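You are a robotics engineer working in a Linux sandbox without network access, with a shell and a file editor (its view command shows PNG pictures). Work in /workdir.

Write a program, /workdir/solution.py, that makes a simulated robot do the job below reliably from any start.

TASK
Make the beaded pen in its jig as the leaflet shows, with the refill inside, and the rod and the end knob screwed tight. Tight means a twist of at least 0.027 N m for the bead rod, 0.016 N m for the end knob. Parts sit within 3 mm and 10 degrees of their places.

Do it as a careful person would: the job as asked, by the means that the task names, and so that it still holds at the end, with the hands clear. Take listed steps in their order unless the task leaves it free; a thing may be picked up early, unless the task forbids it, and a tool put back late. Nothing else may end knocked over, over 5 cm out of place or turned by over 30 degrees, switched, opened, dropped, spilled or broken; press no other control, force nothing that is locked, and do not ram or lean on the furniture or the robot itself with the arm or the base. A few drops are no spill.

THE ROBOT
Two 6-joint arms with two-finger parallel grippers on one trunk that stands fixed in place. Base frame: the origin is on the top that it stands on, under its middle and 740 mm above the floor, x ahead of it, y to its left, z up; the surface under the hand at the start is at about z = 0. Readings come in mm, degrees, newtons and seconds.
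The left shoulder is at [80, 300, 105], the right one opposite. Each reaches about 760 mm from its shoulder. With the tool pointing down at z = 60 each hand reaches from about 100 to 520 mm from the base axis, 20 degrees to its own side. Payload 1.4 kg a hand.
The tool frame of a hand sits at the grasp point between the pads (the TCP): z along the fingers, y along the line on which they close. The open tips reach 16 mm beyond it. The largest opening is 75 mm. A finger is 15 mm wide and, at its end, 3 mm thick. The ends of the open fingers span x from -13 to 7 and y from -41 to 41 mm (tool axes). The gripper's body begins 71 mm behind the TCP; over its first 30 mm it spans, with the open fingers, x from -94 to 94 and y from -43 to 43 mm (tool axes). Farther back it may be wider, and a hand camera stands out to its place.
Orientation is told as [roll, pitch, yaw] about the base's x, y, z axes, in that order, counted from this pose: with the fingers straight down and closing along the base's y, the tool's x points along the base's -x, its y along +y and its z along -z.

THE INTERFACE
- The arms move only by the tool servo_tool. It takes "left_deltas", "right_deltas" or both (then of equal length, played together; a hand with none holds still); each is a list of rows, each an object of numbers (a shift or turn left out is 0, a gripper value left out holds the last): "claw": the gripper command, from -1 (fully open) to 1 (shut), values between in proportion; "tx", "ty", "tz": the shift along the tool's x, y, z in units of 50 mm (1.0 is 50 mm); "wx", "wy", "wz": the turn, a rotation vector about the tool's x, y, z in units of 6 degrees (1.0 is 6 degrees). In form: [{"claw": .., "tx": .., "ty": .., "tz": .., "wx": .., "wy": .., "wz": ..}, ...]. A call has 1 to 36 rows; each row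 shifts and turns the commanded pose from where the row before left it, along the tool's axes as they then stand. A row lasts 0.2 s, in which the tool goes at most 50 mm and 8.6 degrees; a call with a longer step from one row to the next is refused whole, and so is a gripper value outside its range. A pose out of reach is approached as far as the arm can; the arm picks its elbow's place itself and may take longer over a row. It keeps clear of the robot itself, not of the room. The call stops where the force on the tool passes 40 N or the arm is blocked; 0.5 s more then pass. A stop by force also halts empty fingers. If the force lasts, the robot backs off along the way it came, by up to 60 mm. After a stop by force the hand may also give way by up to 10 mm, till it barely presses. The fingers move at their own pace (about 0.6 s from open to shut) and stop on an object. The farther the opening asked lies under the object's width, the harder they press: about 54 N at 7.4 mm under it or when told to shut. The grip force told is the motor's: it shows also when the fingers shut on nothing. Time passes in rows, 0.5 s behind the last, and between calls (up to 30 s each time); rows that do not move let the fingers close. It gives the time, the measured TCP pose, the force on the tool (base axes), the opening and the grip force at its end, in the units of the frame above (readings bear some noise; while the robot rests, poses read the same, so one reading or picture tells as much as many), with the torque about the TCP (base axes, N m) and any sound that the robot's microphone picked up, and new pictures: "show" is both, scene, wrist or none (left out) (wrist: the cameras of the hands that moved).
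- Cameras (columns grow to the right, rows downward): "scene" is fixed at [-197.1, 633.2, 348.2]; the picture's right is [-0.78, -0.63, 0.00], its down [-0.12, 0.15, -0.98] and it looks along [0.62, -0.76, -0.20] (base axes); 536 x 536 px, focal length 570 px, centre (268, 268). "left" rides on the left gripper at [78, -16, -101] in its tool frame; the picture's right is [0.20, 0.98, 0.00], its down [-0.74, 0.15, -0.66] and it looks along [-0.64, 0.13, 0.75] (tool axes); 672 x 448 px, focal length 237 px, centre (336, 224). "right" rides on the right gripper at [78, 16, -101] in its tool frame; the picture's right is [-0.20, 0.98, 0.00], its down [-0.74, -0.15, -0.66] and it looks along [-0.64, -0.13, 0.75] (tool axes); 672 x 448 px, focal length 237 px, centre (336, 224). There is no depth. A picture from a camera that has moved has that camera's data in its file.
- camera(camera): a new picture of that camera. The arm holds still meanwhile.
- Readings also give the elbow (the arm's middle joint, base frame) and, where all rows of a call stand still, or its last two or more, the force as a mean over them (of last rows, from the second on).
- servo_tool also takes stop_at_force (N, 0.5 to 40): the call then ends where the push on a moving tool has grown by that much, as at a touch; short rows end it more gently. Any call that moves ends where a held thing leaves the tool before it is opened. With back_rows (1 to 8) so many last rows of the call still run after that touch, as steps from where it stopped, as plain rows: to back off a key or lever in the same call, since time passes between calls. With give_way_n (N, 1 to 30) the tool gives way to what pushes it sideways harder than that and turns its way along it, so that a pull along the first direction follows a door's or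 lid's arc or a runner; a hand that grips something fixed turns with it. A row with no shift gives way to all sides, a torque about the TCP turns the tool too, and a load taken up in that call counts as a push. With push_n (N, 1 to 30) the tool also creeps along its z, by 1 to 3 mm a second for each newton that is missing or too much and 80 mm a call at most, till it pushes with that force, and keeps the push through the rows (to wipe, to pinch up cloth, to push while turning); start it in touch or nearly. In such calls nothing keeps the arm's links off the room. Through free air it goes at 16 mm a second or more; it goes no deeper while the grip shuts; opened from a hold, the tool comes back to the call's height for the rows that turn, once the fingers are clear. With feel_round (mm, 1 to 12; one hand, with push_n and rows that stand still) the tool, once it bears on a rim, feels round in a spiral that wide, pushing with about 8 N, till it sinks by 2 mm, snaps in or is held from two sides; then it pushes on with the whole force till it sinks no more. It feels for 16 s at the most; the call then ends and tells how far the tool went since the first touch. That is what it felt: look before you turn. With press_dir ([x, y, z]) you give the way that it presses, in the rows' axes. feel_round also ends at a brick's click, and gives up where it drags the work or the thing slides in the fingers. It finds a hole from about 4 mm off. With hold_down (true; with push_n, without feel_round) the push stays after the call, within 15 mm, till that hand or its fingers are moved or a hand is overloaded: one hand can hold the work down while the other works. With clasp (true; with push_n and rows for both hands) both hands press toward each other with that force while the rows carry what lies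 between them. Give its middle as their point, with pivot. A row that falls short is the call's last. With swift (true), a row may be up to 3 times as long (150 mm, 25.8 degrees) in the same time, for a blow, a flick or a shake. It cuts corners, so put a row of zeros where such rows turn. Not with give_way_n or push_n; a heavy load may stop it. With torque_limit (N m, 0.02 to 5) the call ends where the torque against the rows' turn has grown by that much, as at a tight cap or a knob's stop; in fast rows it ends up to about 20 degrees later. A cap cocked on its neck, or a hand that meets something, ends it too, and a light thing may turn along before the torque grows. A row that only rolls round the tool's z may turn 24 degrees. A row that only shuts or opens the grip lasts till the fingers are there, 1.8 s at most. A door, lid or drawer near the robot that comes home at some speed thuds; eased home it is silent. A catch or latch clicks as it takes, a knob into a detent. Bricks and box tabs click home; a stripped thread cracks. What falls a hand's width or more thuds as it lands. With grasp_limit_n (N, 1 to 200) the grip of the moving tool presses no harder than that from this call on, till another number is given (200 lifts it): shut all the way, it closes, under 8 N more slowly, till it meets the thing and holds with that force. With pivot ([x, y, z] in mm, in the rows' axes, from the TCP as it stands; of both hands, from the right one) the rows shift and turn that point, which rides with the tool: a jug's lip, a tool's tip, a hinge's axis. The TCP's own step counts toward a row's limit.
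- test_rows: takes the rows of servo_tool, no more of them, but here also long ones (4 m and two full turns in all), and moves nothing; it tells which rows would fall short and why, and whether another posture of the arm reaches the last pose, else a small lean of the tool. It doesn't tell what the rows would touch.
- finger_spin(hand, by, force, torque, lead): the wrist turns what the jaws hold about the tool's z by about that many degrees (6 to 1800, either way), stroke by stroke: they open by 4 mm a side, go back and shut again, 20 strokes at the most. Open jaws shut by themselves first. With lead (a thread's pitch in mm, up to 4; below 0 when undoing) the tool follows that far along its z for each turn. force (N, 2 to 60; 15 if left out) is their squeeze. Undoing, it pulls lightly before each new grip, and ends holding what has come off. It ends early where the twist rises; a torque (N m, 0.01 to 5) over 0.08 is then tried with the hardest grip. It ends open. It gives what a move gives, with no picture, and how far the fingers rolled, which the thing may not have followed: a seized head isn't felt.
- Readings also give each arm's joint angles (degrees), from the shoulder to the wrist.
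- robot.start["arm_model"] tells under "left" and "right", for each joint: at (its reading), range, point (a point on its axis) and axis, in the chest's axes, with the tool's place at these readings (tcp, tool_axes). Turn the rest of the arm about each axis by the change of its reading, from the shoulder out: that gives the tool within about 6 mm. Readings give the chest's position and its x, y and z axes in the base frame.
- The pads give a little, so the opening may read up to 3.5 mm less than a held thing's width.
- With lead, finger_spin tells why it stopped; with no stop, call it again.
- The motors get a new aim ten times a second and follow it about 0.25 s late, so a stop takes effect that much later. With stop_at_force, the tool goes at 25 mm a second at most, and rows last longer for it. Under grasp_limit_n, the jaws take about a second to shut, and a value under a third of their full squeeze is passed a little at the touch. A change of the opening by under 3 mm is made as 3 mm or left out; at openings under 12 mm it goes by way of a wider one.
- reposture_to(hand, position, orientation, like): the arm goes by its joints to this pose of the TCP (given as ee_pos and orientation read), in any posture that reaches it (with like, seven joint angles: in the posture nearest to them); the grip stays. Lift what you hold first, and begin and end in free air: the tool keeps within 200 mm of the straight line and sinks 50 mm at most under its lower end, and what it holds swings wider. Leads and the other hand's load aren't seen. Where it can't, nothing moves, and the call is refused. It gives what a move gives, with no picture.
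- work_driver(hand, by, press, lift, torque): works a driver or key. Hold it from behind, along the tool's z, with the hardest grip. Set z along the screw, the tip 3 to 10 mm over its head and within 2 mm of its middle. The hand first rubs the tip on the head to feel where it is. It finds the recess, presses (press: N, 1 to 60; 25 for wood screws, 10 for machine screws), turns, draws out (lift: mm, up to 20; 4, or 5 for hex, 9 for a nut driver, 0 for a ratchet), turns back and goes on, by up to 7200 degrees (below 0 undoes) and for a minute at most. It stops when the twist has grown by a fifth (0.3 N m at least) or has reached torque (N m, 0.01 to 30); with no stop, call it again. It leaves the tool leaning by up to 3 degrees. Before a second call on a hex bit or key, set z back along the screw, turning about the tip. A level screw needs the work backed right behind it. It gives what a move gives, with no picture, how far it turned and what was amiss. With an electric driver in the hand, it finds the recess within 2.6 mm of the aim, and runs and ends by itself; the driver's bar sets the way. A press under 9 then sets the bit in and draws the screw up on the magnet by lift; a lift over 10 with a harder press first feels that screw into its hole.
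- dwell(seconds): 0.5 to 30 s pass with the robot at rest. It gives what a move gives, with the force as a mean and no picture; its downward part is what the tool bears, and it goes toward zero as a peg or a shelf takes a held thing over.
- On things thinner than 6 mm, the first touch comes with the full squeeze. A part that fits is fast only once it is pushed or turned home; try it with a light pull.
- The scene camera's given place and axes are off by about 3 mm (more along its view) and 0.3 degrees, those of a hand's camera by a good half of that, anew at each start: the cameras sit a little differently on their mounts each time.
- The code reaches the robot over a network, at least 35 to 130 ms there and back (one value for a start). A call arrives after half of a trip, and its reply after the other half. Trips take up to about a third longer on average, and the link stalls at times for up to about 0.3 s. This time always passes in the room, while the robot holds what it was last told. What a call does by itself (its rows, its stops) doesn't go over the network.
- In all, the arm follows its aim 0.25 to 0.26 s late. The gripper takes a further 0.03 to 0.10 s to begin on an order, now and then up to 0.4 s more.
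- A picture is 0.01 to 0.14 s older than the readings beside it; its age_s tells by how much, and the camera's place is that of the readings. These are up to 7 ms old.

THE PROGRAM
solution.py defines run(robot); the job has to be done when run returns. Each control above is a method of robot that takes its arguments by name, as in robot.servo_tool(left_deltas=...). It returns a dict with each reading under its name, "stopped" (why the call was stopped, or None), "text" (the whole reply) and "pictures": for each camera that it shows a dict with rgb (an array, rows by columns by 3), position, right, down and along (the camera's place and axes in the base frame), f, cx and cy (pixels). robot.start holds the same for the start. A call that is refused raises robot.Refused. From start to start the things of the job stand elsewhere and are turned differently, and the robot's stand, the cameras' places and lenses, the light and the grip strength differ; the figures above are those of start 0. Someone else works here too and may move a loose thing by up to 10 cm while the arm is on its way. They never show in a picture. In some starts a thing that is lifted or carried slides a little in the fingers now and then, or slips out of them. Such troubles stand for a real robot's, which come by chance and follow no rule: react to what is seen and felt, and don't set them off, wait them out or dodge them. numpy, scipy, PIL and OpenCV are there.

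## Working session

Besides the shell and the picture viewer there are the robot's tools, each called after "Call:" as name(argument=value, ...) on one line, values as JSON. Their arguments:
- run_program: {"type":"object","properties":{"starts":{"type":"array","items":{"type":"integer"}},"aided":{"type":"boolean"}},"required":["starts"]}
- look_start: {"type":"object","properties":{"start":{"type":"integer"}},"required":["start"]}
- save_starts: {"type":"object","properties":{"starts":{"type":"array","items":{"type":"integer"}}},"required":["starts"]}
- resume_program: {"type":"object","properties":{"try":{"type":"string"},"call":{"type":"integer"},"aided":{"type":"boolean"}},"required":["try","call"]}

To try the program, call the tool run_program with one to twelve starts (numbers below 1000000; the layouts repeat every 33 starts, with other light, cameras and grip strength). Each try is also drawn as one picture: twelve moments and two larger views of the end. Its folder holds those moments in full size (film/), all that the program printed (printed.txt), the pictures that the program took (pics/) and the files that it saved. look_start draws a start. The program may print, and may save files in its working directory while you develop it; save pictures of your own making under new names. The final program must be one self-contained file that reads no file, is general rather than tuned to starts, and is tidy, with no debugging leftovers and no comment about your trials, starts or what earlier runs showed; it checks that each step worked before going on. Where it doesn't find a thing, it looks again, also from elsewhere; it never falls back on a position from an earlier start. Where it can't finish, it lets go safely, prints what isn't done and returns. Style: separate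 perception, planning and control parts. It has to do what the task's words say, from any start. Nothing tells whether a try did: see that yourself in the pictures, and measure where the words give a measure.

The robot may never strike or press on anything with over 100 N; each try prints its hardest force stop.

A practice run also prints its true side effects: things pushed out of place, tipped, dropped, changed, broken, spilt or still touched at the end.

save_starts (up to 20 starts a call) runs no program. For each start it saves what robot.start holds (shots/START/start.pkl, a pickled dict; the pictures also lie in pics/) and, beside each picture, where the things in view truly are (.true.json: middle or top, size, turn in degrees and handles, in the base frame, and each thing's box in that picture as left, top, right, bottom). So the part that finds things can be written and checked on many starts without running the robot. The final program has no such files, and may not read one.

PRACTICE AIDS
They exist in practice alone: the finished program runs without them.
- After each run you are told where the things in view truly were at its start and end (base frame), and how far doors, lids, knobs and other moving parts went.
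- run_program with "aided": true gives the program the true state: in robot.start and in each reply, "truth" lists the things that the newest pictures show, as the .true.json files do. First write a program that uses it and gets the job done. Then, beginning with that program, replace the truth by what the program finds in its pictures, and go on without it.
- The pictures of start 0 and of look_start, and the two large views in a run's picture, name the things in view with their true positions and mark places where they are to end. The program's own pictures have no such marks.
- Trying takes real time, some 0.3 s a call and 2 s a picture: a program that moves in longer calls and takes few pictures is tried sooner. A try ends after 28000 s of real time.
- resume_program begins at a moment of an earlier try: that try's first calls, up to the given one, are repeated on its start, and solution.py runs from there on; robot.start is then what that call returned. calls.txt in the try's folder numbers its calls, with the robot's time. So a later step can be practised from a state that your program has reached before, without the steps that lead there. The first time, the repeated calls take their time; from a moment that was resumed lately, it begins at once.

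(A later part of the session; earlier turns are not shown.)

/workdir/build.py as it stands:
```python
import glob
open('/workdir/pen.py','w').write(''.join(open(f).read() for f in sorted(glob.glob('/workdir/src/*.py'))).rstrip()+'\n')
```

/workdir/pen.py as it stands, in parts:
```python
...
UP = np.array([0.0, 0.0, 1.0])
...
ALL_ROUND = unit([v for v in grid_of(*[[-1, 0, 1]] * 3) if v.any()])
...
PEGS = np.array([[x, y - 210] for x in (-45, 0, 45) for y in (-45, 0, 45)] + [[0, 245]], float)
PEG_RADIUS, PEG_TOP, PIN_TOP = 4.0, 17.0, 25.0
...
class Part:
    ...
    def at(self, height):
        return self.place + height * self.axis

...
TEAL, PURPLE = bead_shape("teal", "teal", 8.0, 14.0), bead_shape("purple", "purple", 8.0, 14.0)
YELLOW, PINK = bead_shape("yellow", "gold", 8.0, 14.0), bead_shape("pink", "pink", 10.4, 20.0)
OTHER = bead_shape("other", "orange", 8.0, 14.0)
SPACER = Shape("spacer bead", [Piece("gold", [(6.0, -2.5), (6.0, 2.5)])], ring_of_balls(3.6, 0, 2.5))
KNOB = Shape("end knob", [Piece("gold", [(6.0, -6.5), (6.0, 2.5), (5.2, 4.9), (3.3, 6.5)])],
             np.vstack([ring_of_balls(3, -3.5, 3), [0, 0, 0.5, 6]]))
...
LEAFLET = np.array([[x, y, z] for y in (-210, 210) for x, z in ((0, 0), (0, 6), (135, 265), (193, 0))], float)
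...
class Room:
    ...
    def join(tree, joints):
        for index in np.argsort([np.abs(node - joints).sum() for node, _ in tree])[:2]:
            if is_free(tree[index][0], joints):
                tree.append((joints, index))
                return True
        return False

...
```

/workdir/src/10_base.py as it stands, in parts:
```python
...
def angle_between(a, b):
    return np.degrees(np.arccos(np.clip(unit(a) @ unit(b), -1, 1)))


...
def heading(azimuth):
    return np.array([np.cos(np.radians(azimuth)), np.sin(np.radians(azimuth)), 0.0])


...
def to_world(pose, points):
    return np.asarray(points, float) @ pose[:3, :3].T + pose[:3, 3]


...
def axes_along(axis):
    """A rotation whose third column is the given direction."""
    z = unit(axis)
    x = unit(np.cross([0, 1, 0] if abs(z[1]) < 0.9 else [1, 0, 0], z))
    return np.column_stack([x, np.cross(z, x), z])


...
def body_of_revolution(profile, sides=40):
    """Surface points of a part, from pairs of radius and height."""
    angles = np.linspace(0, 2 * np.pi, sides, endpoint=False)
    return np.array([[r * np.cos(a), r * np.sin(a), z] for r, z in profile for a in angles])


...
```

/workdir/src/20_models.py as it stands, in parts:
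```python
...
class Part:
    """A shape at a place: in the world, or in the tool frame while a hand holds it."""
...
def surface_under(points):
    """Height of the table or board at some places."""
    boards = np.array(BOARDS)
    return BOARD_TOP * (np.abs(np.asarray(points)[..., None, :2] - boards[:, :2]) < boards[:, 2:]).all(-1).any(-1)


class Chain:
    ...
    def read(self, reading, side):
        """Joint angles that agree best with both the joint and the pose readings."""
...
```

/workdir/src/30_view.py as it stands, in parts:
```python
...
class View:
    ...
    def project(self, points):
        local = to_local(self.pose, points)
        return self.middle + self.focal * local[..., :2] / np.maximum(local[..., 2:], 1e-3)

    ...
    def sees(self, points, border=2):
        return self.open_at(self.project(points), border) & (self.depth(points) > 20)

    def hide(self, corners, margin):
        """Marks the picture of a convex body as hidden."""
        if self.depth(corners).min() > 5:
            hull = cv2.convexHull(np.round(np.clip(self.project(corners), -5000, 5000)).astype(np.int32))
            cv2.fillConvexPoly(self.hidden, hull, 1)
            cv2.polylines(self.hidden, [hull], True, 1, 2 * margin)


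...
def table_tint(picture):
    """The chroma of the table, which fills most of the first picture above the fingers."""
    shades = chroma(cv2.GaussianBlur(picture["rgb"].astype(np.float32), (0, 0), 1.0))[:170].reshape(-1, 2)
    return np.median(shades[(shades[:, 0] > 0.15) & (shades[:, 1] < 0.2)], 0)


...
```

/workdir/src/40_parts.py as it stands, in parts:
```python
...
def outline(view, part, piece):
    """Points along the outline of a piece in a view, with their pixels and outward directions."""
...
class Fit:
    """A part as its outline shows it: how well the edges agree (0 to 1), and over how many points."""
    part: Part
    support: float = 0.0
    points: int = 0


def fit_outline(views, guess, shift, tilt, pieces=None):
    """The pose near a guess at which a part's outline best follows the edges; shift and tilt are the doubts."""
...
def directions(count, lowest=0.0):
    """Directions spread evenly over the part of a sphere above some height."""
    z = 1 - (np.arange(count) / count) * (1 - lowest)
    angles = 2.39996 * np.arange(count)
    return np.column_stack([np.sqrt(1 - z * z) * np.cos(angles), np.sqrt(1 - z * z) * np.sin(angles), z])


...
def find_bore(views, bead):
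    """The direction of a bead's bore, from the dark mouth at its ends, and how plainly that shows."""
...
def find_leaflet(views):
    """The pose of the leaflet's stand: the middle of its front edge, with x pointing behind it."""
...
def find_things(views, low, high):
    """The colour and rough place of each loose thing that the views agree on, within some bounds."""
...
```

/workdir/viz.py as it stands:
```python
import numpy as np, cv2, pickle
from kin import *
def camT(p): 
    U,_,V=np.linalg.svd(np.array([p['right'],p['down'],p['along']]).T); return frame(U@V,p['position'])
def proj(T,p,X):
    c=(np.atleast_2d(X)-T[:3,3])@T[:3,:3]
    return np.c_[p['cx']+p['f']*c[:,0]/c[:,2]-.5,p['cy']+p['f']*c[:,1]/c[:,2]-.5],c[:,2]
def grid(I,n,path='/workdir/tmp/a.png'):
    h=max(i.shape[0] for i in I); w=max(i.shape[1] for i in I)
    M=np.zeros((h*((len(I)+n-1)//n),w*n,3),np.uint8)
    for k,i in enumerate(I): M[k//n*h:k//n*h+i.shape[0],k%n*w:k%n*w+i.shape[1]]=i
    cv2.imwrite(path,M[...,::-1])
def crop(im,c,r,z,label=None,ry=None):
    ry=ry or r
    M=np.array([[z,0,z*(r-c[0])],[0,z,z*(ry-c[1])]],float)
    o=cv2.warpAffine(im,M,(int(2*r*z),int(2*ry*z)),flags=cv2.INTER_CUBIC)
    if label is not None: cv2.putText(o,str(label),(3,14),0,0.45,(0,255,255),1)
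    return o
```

View /workdir/tmp/a.png

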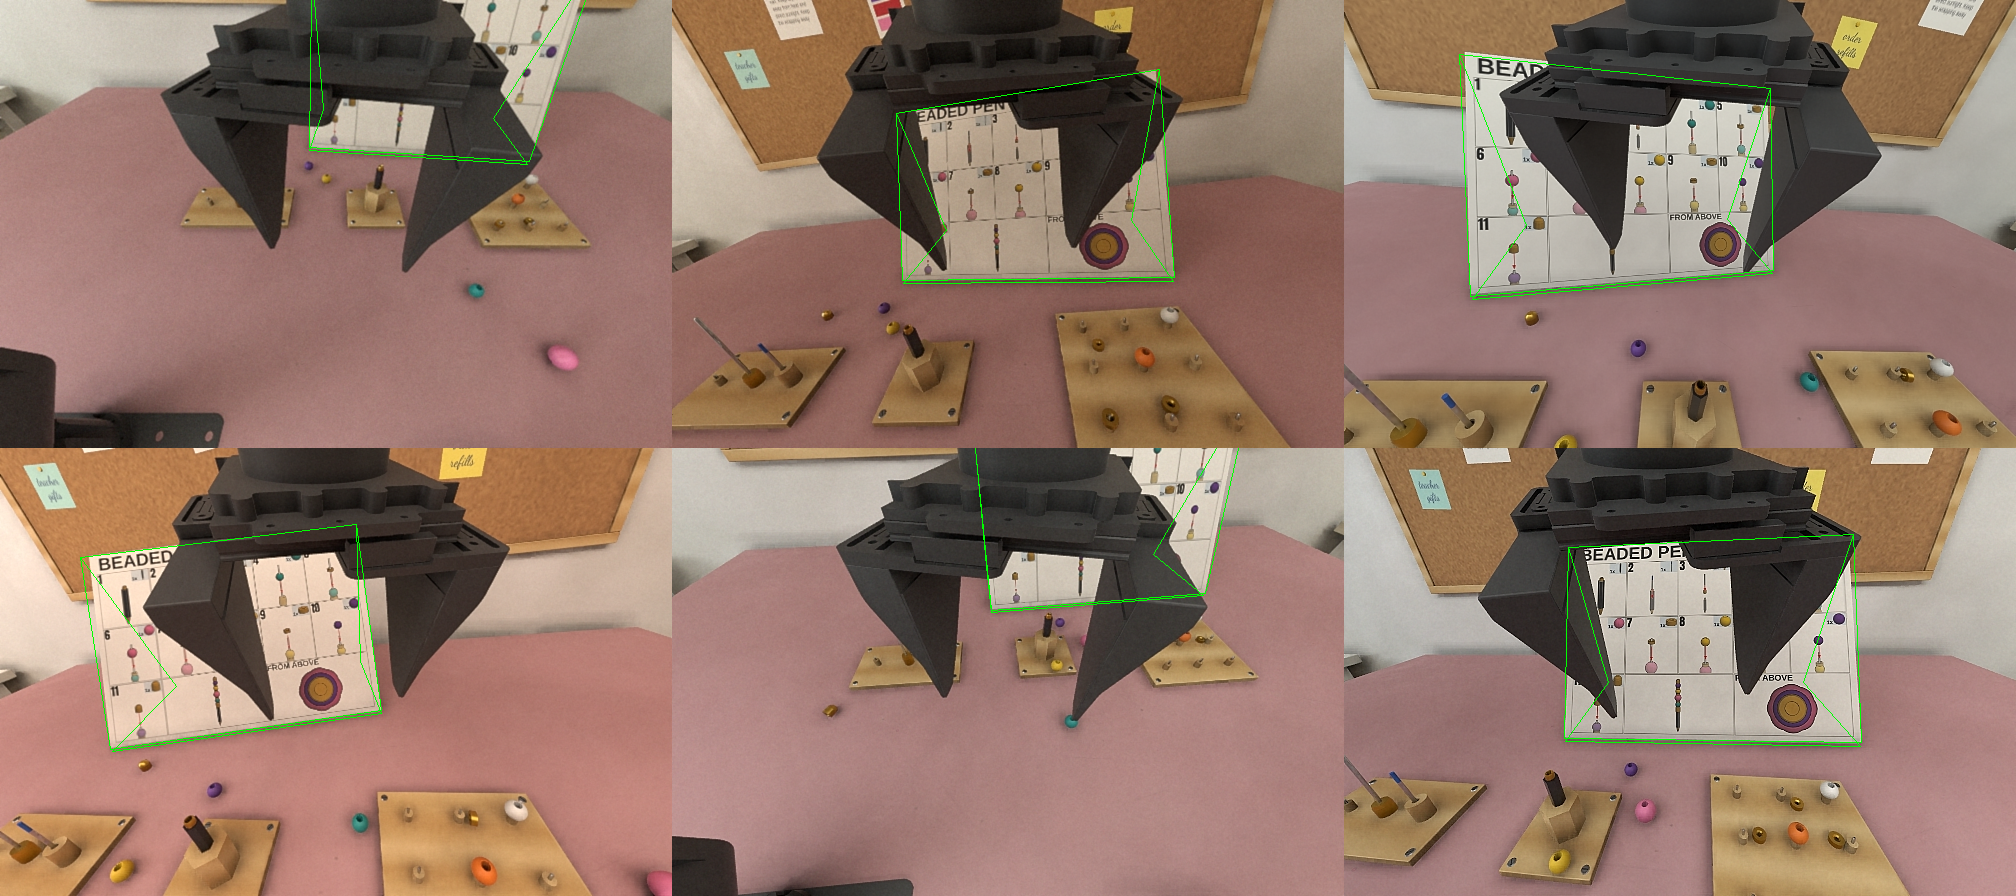

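```bash
cd /workdir && cat >> src/40_parts.py <<'E'
LOOSE_SHAPES = [TEAL, PURPLE, PINK, YELLOW, KNOB, SPACER, OTHER]


def resting(shape, place, axis, level=None):
    """A part above a place, with its lowest point on some level or on what lies beneath it."""
    level = surface_under(place) if level is None else level
    return Part(shape, np.r_[place[:2], level - (shape.points @ axes_along(axis)[2]).min()], axis)


def best_views(views, place, count):
    """The nearest of the views that show a place."""
    views = [view for view in views if view.sees(place + ALL_ROUND * 5).mean() > 0.8]
    return sorted(views, key=lambda view: np.linalg.norm(view.eye - place))[:count]


def recognise(views, colour, place, doubt=3.0):
    """The part of some colour, and its pose, that best explains the outline near a place."""
    views = best_views(views, place, 4)
    if not views:
        return None
    peg = PEGS[np.linalg.norm(PEGS - place[:2], axis=1).argmin()]
    shapes = [shape for shape in LOOSE_SHAPES if shape.colour == colour]
    fits = [fit_outline(views, resting(shape, place, UP), [doubt, doubt, 0.7], 0) for shape in shapes]
    if np.linalg.norm(peg - place[:2]) < 12:
        fits += [fit_outline(views, resting(shape, peg, UP, PEG_TOP), 0.7, 0) for shape in shapes]
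    best = max(fits, key=lambda fit: fit.support)
    if best.part.shape in (SPACER, KNOB):
        flat = [heading(azimuth) for azimuth in range(0, 360, 45)]
        guesses = [resting(SPACER, best.part.place, axis) for axis in directions(13)[2:]]
        guesses += [resting(KNOB, best.part.place, axis) for axis in flat + [-UP]]
        tilted = max((fit_outline(views, guess, [1.5, 1.5, 0.7], 12) for guess in guesses), key=lambda fit: fit.support)
        if tilted.support > best.support + 0.04 and angle_between(tilted.part.axis, UP) > 20:
            best = tilted
    else:
        for _ in range(2):
            axis, best.bore = find_bore(views, best.part)
            axis = UP if angle_between(axis, UP) < 12 else axis
            level = None if best.part.place[2] < PEG_TOP + 4 else PEG_TOP
            bore, best = best.bore, fit_outline(views, resting(best.part.shape, best.part.place, axis, level), 1.0, 0)
            best.bore = bore
    return best


E
python3 - <<'E'
p='/workdir/src/40_parts.py'; s=open(p).read()
s=s.replace("    points: int = 0\n","    points: int = 0\n    bore: float = 1.0\n")
open(p,'w').write(s)
E
python3 build.py
cat > tmp/t3.py <<'E'
import sys,glob; sys.path.insert(0,'/workdir')
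from lab import *
from viz import grid,crop
I=[]
def draw(v,part,r=14,z=5,label=''):
    c=v.project(part.place); im=crop(np.clip(v.rgb*1.2,0,255).astype(np.uint8),c,r,z,label)
    for pc in part.shape.pieces:
        for p in outline(v,part,pc)[1]: cv2.circle(im,tuple(np.round((p-c+r)*z).astype(int)),0,(0,255,0),-1)
    cv2.circle(im,tuple(np.round((v.project(part.at(part.shape.height/2))-c+r)*z).astype(int)),2,(255,0,0),-1)
    return im
if __name__=='__main__':
  for st in (0,24,28,20,35,6):
    r=f'016_start{st}'; V=views(r); R,scene,A,T0,T1=pickle.load(open(glob.glob(f'runs/{r}/state*')[0],'rb'))
    O=np.array([t for t in T0 if t['name']=='bead rod'][0]['centre'])*[1,1,0]-[0,200,0]
    V=[v for v in V if v.screws]
    P=find_leaflet(V)
    for v in V:
        v.hide(to_world(P,LEAFLET),3)
        v.hide(body_of_revolution([(8,8),(8,25)],8)+[0,200,0],1); v.hide(body_of_revolution([(6,60),(6,82)],8),1)
    th=find_things(V,np.array([70,-480])-O[:2],np.array([600,480])-O[:2]); t1=time.time(); out=[]
    for c,p in th:
        f=recognise(V,c,p); q=f.part
        t=min(T0+T1,key=lambda t:np.linalg.norm(np.array(t['centre'])-O-q.place)); d=np.array(t['centre'])-O-q.place
        out.append('%s/%s d%.1f t%.0f/%.0f s%.2f b%.2f'%(q.shape.name[:4],t['name'][:4],np.linalg.norm(d),angle_between(q.axis,UP),t['tilt'],f.support,f.bore))
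        if st in(0,24,6): I+=[draw(v,q,label=out[-1][:9]) for v in best_views(V,q.place,2)]
    print(st,'%.1fs'%(time.time()-t1),' | '.join(out))
  grid(I,12)
E
python3 tmp/t3.py
```

```text
0 3.5s othe/oran d0.3 t0/0 s0.70 b0.27 | yell/yell d0.6 t0/0 s0.73 b0.23 | spac/spac d0.3 t0/0 s0.71 b1.00 | spac/oran d35.3 t0/0 s0.67 b1.00 | spac/spac d0.3 t0/0 s0.67 b1.00 | spac/end  d1.5 t78/0 s0.62 b1.00 | teal/teal d0.4 t0/0 s0.77 b0.28 | purp/purp d0.7 t0/0 s0.73 b0.19 | pink/pink d0.5 t53/57 s0.64 b0.21
24 4.6s spac/spac d0.4 t0/0 s0.68 b1.00 | othe/oran d0.4 t0/0 s0.71 b0.29 | yell/yell d0.4 t0/0 s0.75 b0.27 | spac/spac d0.6 t50/47 s0.66 b1.00 | spac/end  d0.3 t78/0 s0.61 b1.00 | spac/spac d0.6 t93/90 s0.66 b1.00 | spac/spac d0.4 t0/0 s0.68 b1.00 | teal/teal d0.6 t0/0 s0.78 b0.26 | purp/purp d4.5 t0/0 s0.65 b0.17 | pink/pink d0.4 t0/180 s0.62 b0.28
28 3.7s othe/oran d0.4 t0/0 s0.69 b0.26 | yell/yell d0.5 t0/0 s0.74 b0.21 | spac/spac d0.3 t0/0 s0.70 b1.00 | spac/spac d0.4 t0/0 s0.58 b1.00 | spac/end  d2.2 t0/0 s0.62 b1.00 | spac/spac d0.5 t0/0 s0.65 b1.00 | teal/teal d0.5 t0/0 s0.76 b0.26 | purp/purp d0.5 t0/0 s0.73 b0.23 | pink/pink d0.2 t0/0 s0.63 b0.27
20 3.8s othe/oran d0.6 t0/0 s0.75 b0.27 | yell/teal d84.3 t0/0 s0.73 b0.26 | spac/spac d0.6 t0/0 s0.78 b1.00 | spac/spac d0.2 t0/0 s0.75 b1.00 | spac/end  d0.7 t31/90 s0.68 b1.00 | spac/spac d0.3 t0/0 s0.72 b1.00 | teal/teal d0.2 t0/0 s0.80 b0.28 | purp/purp d0.5 t0/0 s0.81 b0.21 | pink/purp d61.5 t0/0 s0.64 b0.28
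35 3.6s othe/oran d0.6 t0/0 s0.70 b0.26 | yell/yell d0.6 t0/0 s0.73 b0.25 | spac/spac d0.5 t0/0 s0.72 b1.00 | spac/spac d0.7 t0/0 s0.70 b1.00 | spac/spac d0.3 t0/0 s0.71 b1.00 | spac/end  d0.7 t63/0 s0.65 b1.00 | teal/teal d0.7 t0/0 s0.64 b0.28 | teal/teal d0.8 t0/0 s0.64 b0.22 | purp/purp d0.5 t0/0 s0.73 b0.29 | pink/pink d0.4 t0/0 s0.62 b0.28
6 4.1s othe/oran d0.5 t0/0 s0.71 b0.28 | yell/yell d0.5 t0/0 s0.73 b0.23 | spac/spac d0.6 t0/0 s0.75 b1.00 | spac/spac d0.5 t0/0 s0.66 b1.00 | spac/spac d0.4 t54/52 s0.65 b1.00 | spac/end  d1.0 t60/0 s0.60 b1.00 | teal/teal d0.5 t0/0 s0.75 b0.27 | purp/purp d0.4 t0/0 s0.74 b0.28 | pink/pink d0.2 t0/0 s0.61 b0.29
```

View /workdir/tmp/a.png

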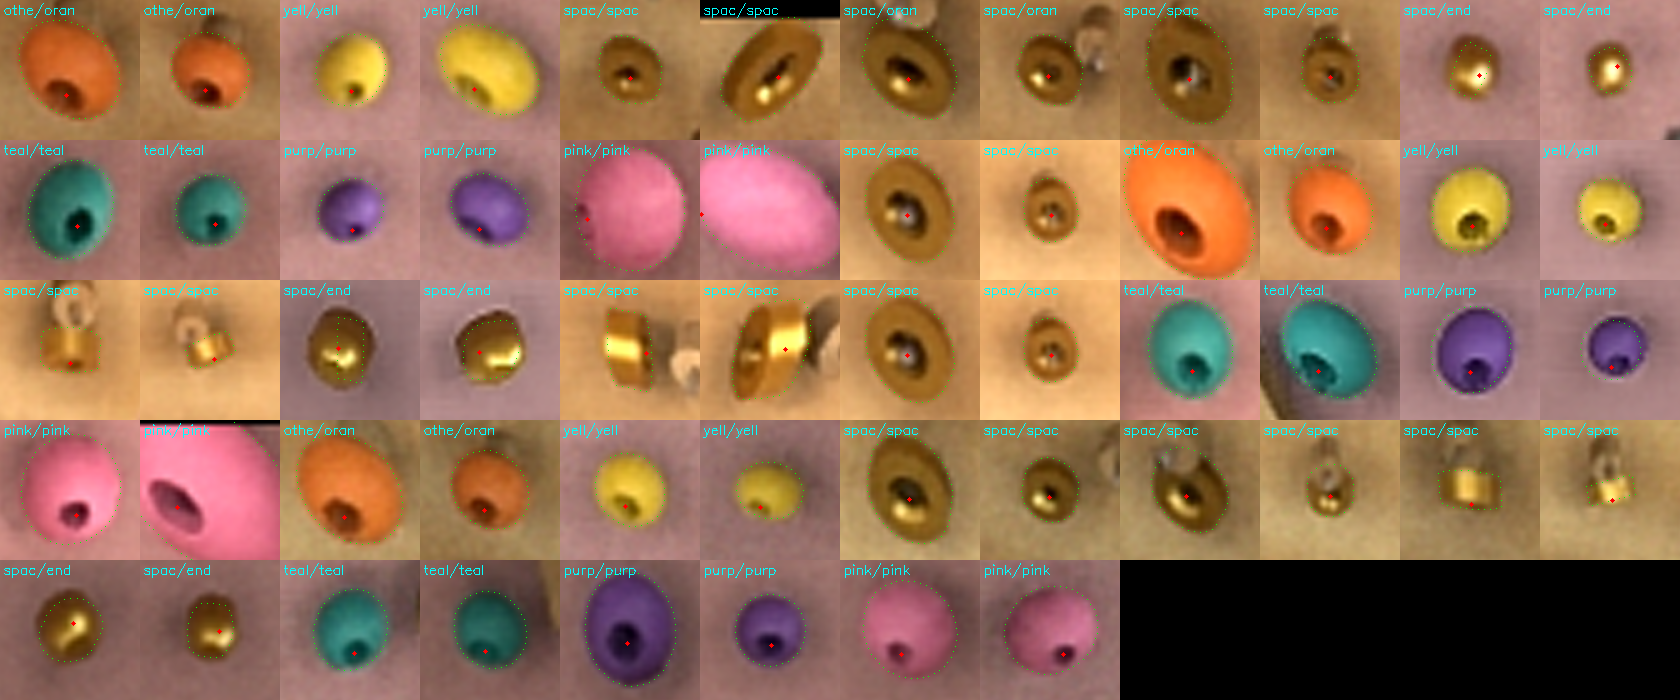

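```bash
cd /workdir && cat > tmp/t4.py <<'E'
import sys,glob; sys.path.insert(0,'/workdir'); sys.path.insert(0,'/workdir/tmp')
from t3 import *
I=[]
for st in (0,24,28,20,35,6):
    r=f'016_start{st}'; V=views(r); R,scene,A,T0,T1=pickle.load(open(glob.glob(f'runs/{r}/state*')[0],'rb'))
    O=np.array([t for t in T0 if t['name']=='bead rod'][0]['centre'])*[1,1,0]-[0,200,0]
    t=[t for t in T0 if t['name']=='end knob'][0]; p=np.array(t['centre'])-O
    V=best_views([v for v in V if v.screws],p,4)
    ax=UP if st!=20 else heading(t['yaw'])
    f=max([fit_outline(V,resting(KNOB,p,a),[1,1,.7],0 if st!=20 else 10) for a in ([UP] if st!=20 else [heading(z) for z in range(0,360,45)])],key=lambda f:f.support); print(st,f.support,f.part.place-p,f.part.axis,[round(fit_outline([v],f.part,1,0).support,2) for v in V],[int(90-angle_between(v.eye-p,UP)) for v in V])
    I+=[draw(v,f.part,12,8) for v in V]
v=views('010_start11','_end')[0]; v.tint=table_tint(pickle.load(open('shots/11/start.pkl','rb'))['pictures']['left'])
f=fit_outline([v],resting(KNOB,np.array([140,33,7.]),UP),[2,2,.7],0); print(f.support); I.append(draw(v,f.part,24,4))
grid(I,8)
E
python3 tmp/t4.py
```

```text
0 0.3945978 [0.44 0.26 0.12] [-0.  0.  1.] [np.float32(0.39), np.float32(0.53), np.float32(0.35), np.float32(0.35)] [47, 45, 39, 42]
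24 0.4499858 [-0.14 -0.55  0.53] [-0. -0.  1.] [np.float32(0.51), np.float32(0.51), np.float32(0.58), np.float32(0.53)] [52, 44, 46, 47]
28 0.5078086 [ 0.26 -0.41 -0.38] [-0.  0.  1.] [np.float32(0.54), np.float32(0.44), np.float32(0.59), np.float32(0.45)] [54, 53, 53, 52]
20 0.5967324 [-0.44 -0.14  0.63] [ 0.85 -0.49  0.2 ] [np.float32(0.54), np.float32(0.6), np.float32(0.59), np.float32(0.7)] [72, 62, 42, 25]
35 0.4904164 [ 0.02 -0.19 -0.67] [-0.  0.  1.] [np.float32(0.47), np.float32(0.42), np.float32(0.56), np.float32(0.53)] [70, 55, 60, 44]
6 0.44262862 [ 0.27 -0.11 -0.03] [-0.  0.  1.] [np.float32(0.51), np.float32(0.42), np.float32(0.46), np.float32(0.49)] [56, 50, 40, 43]
0.55123544
```

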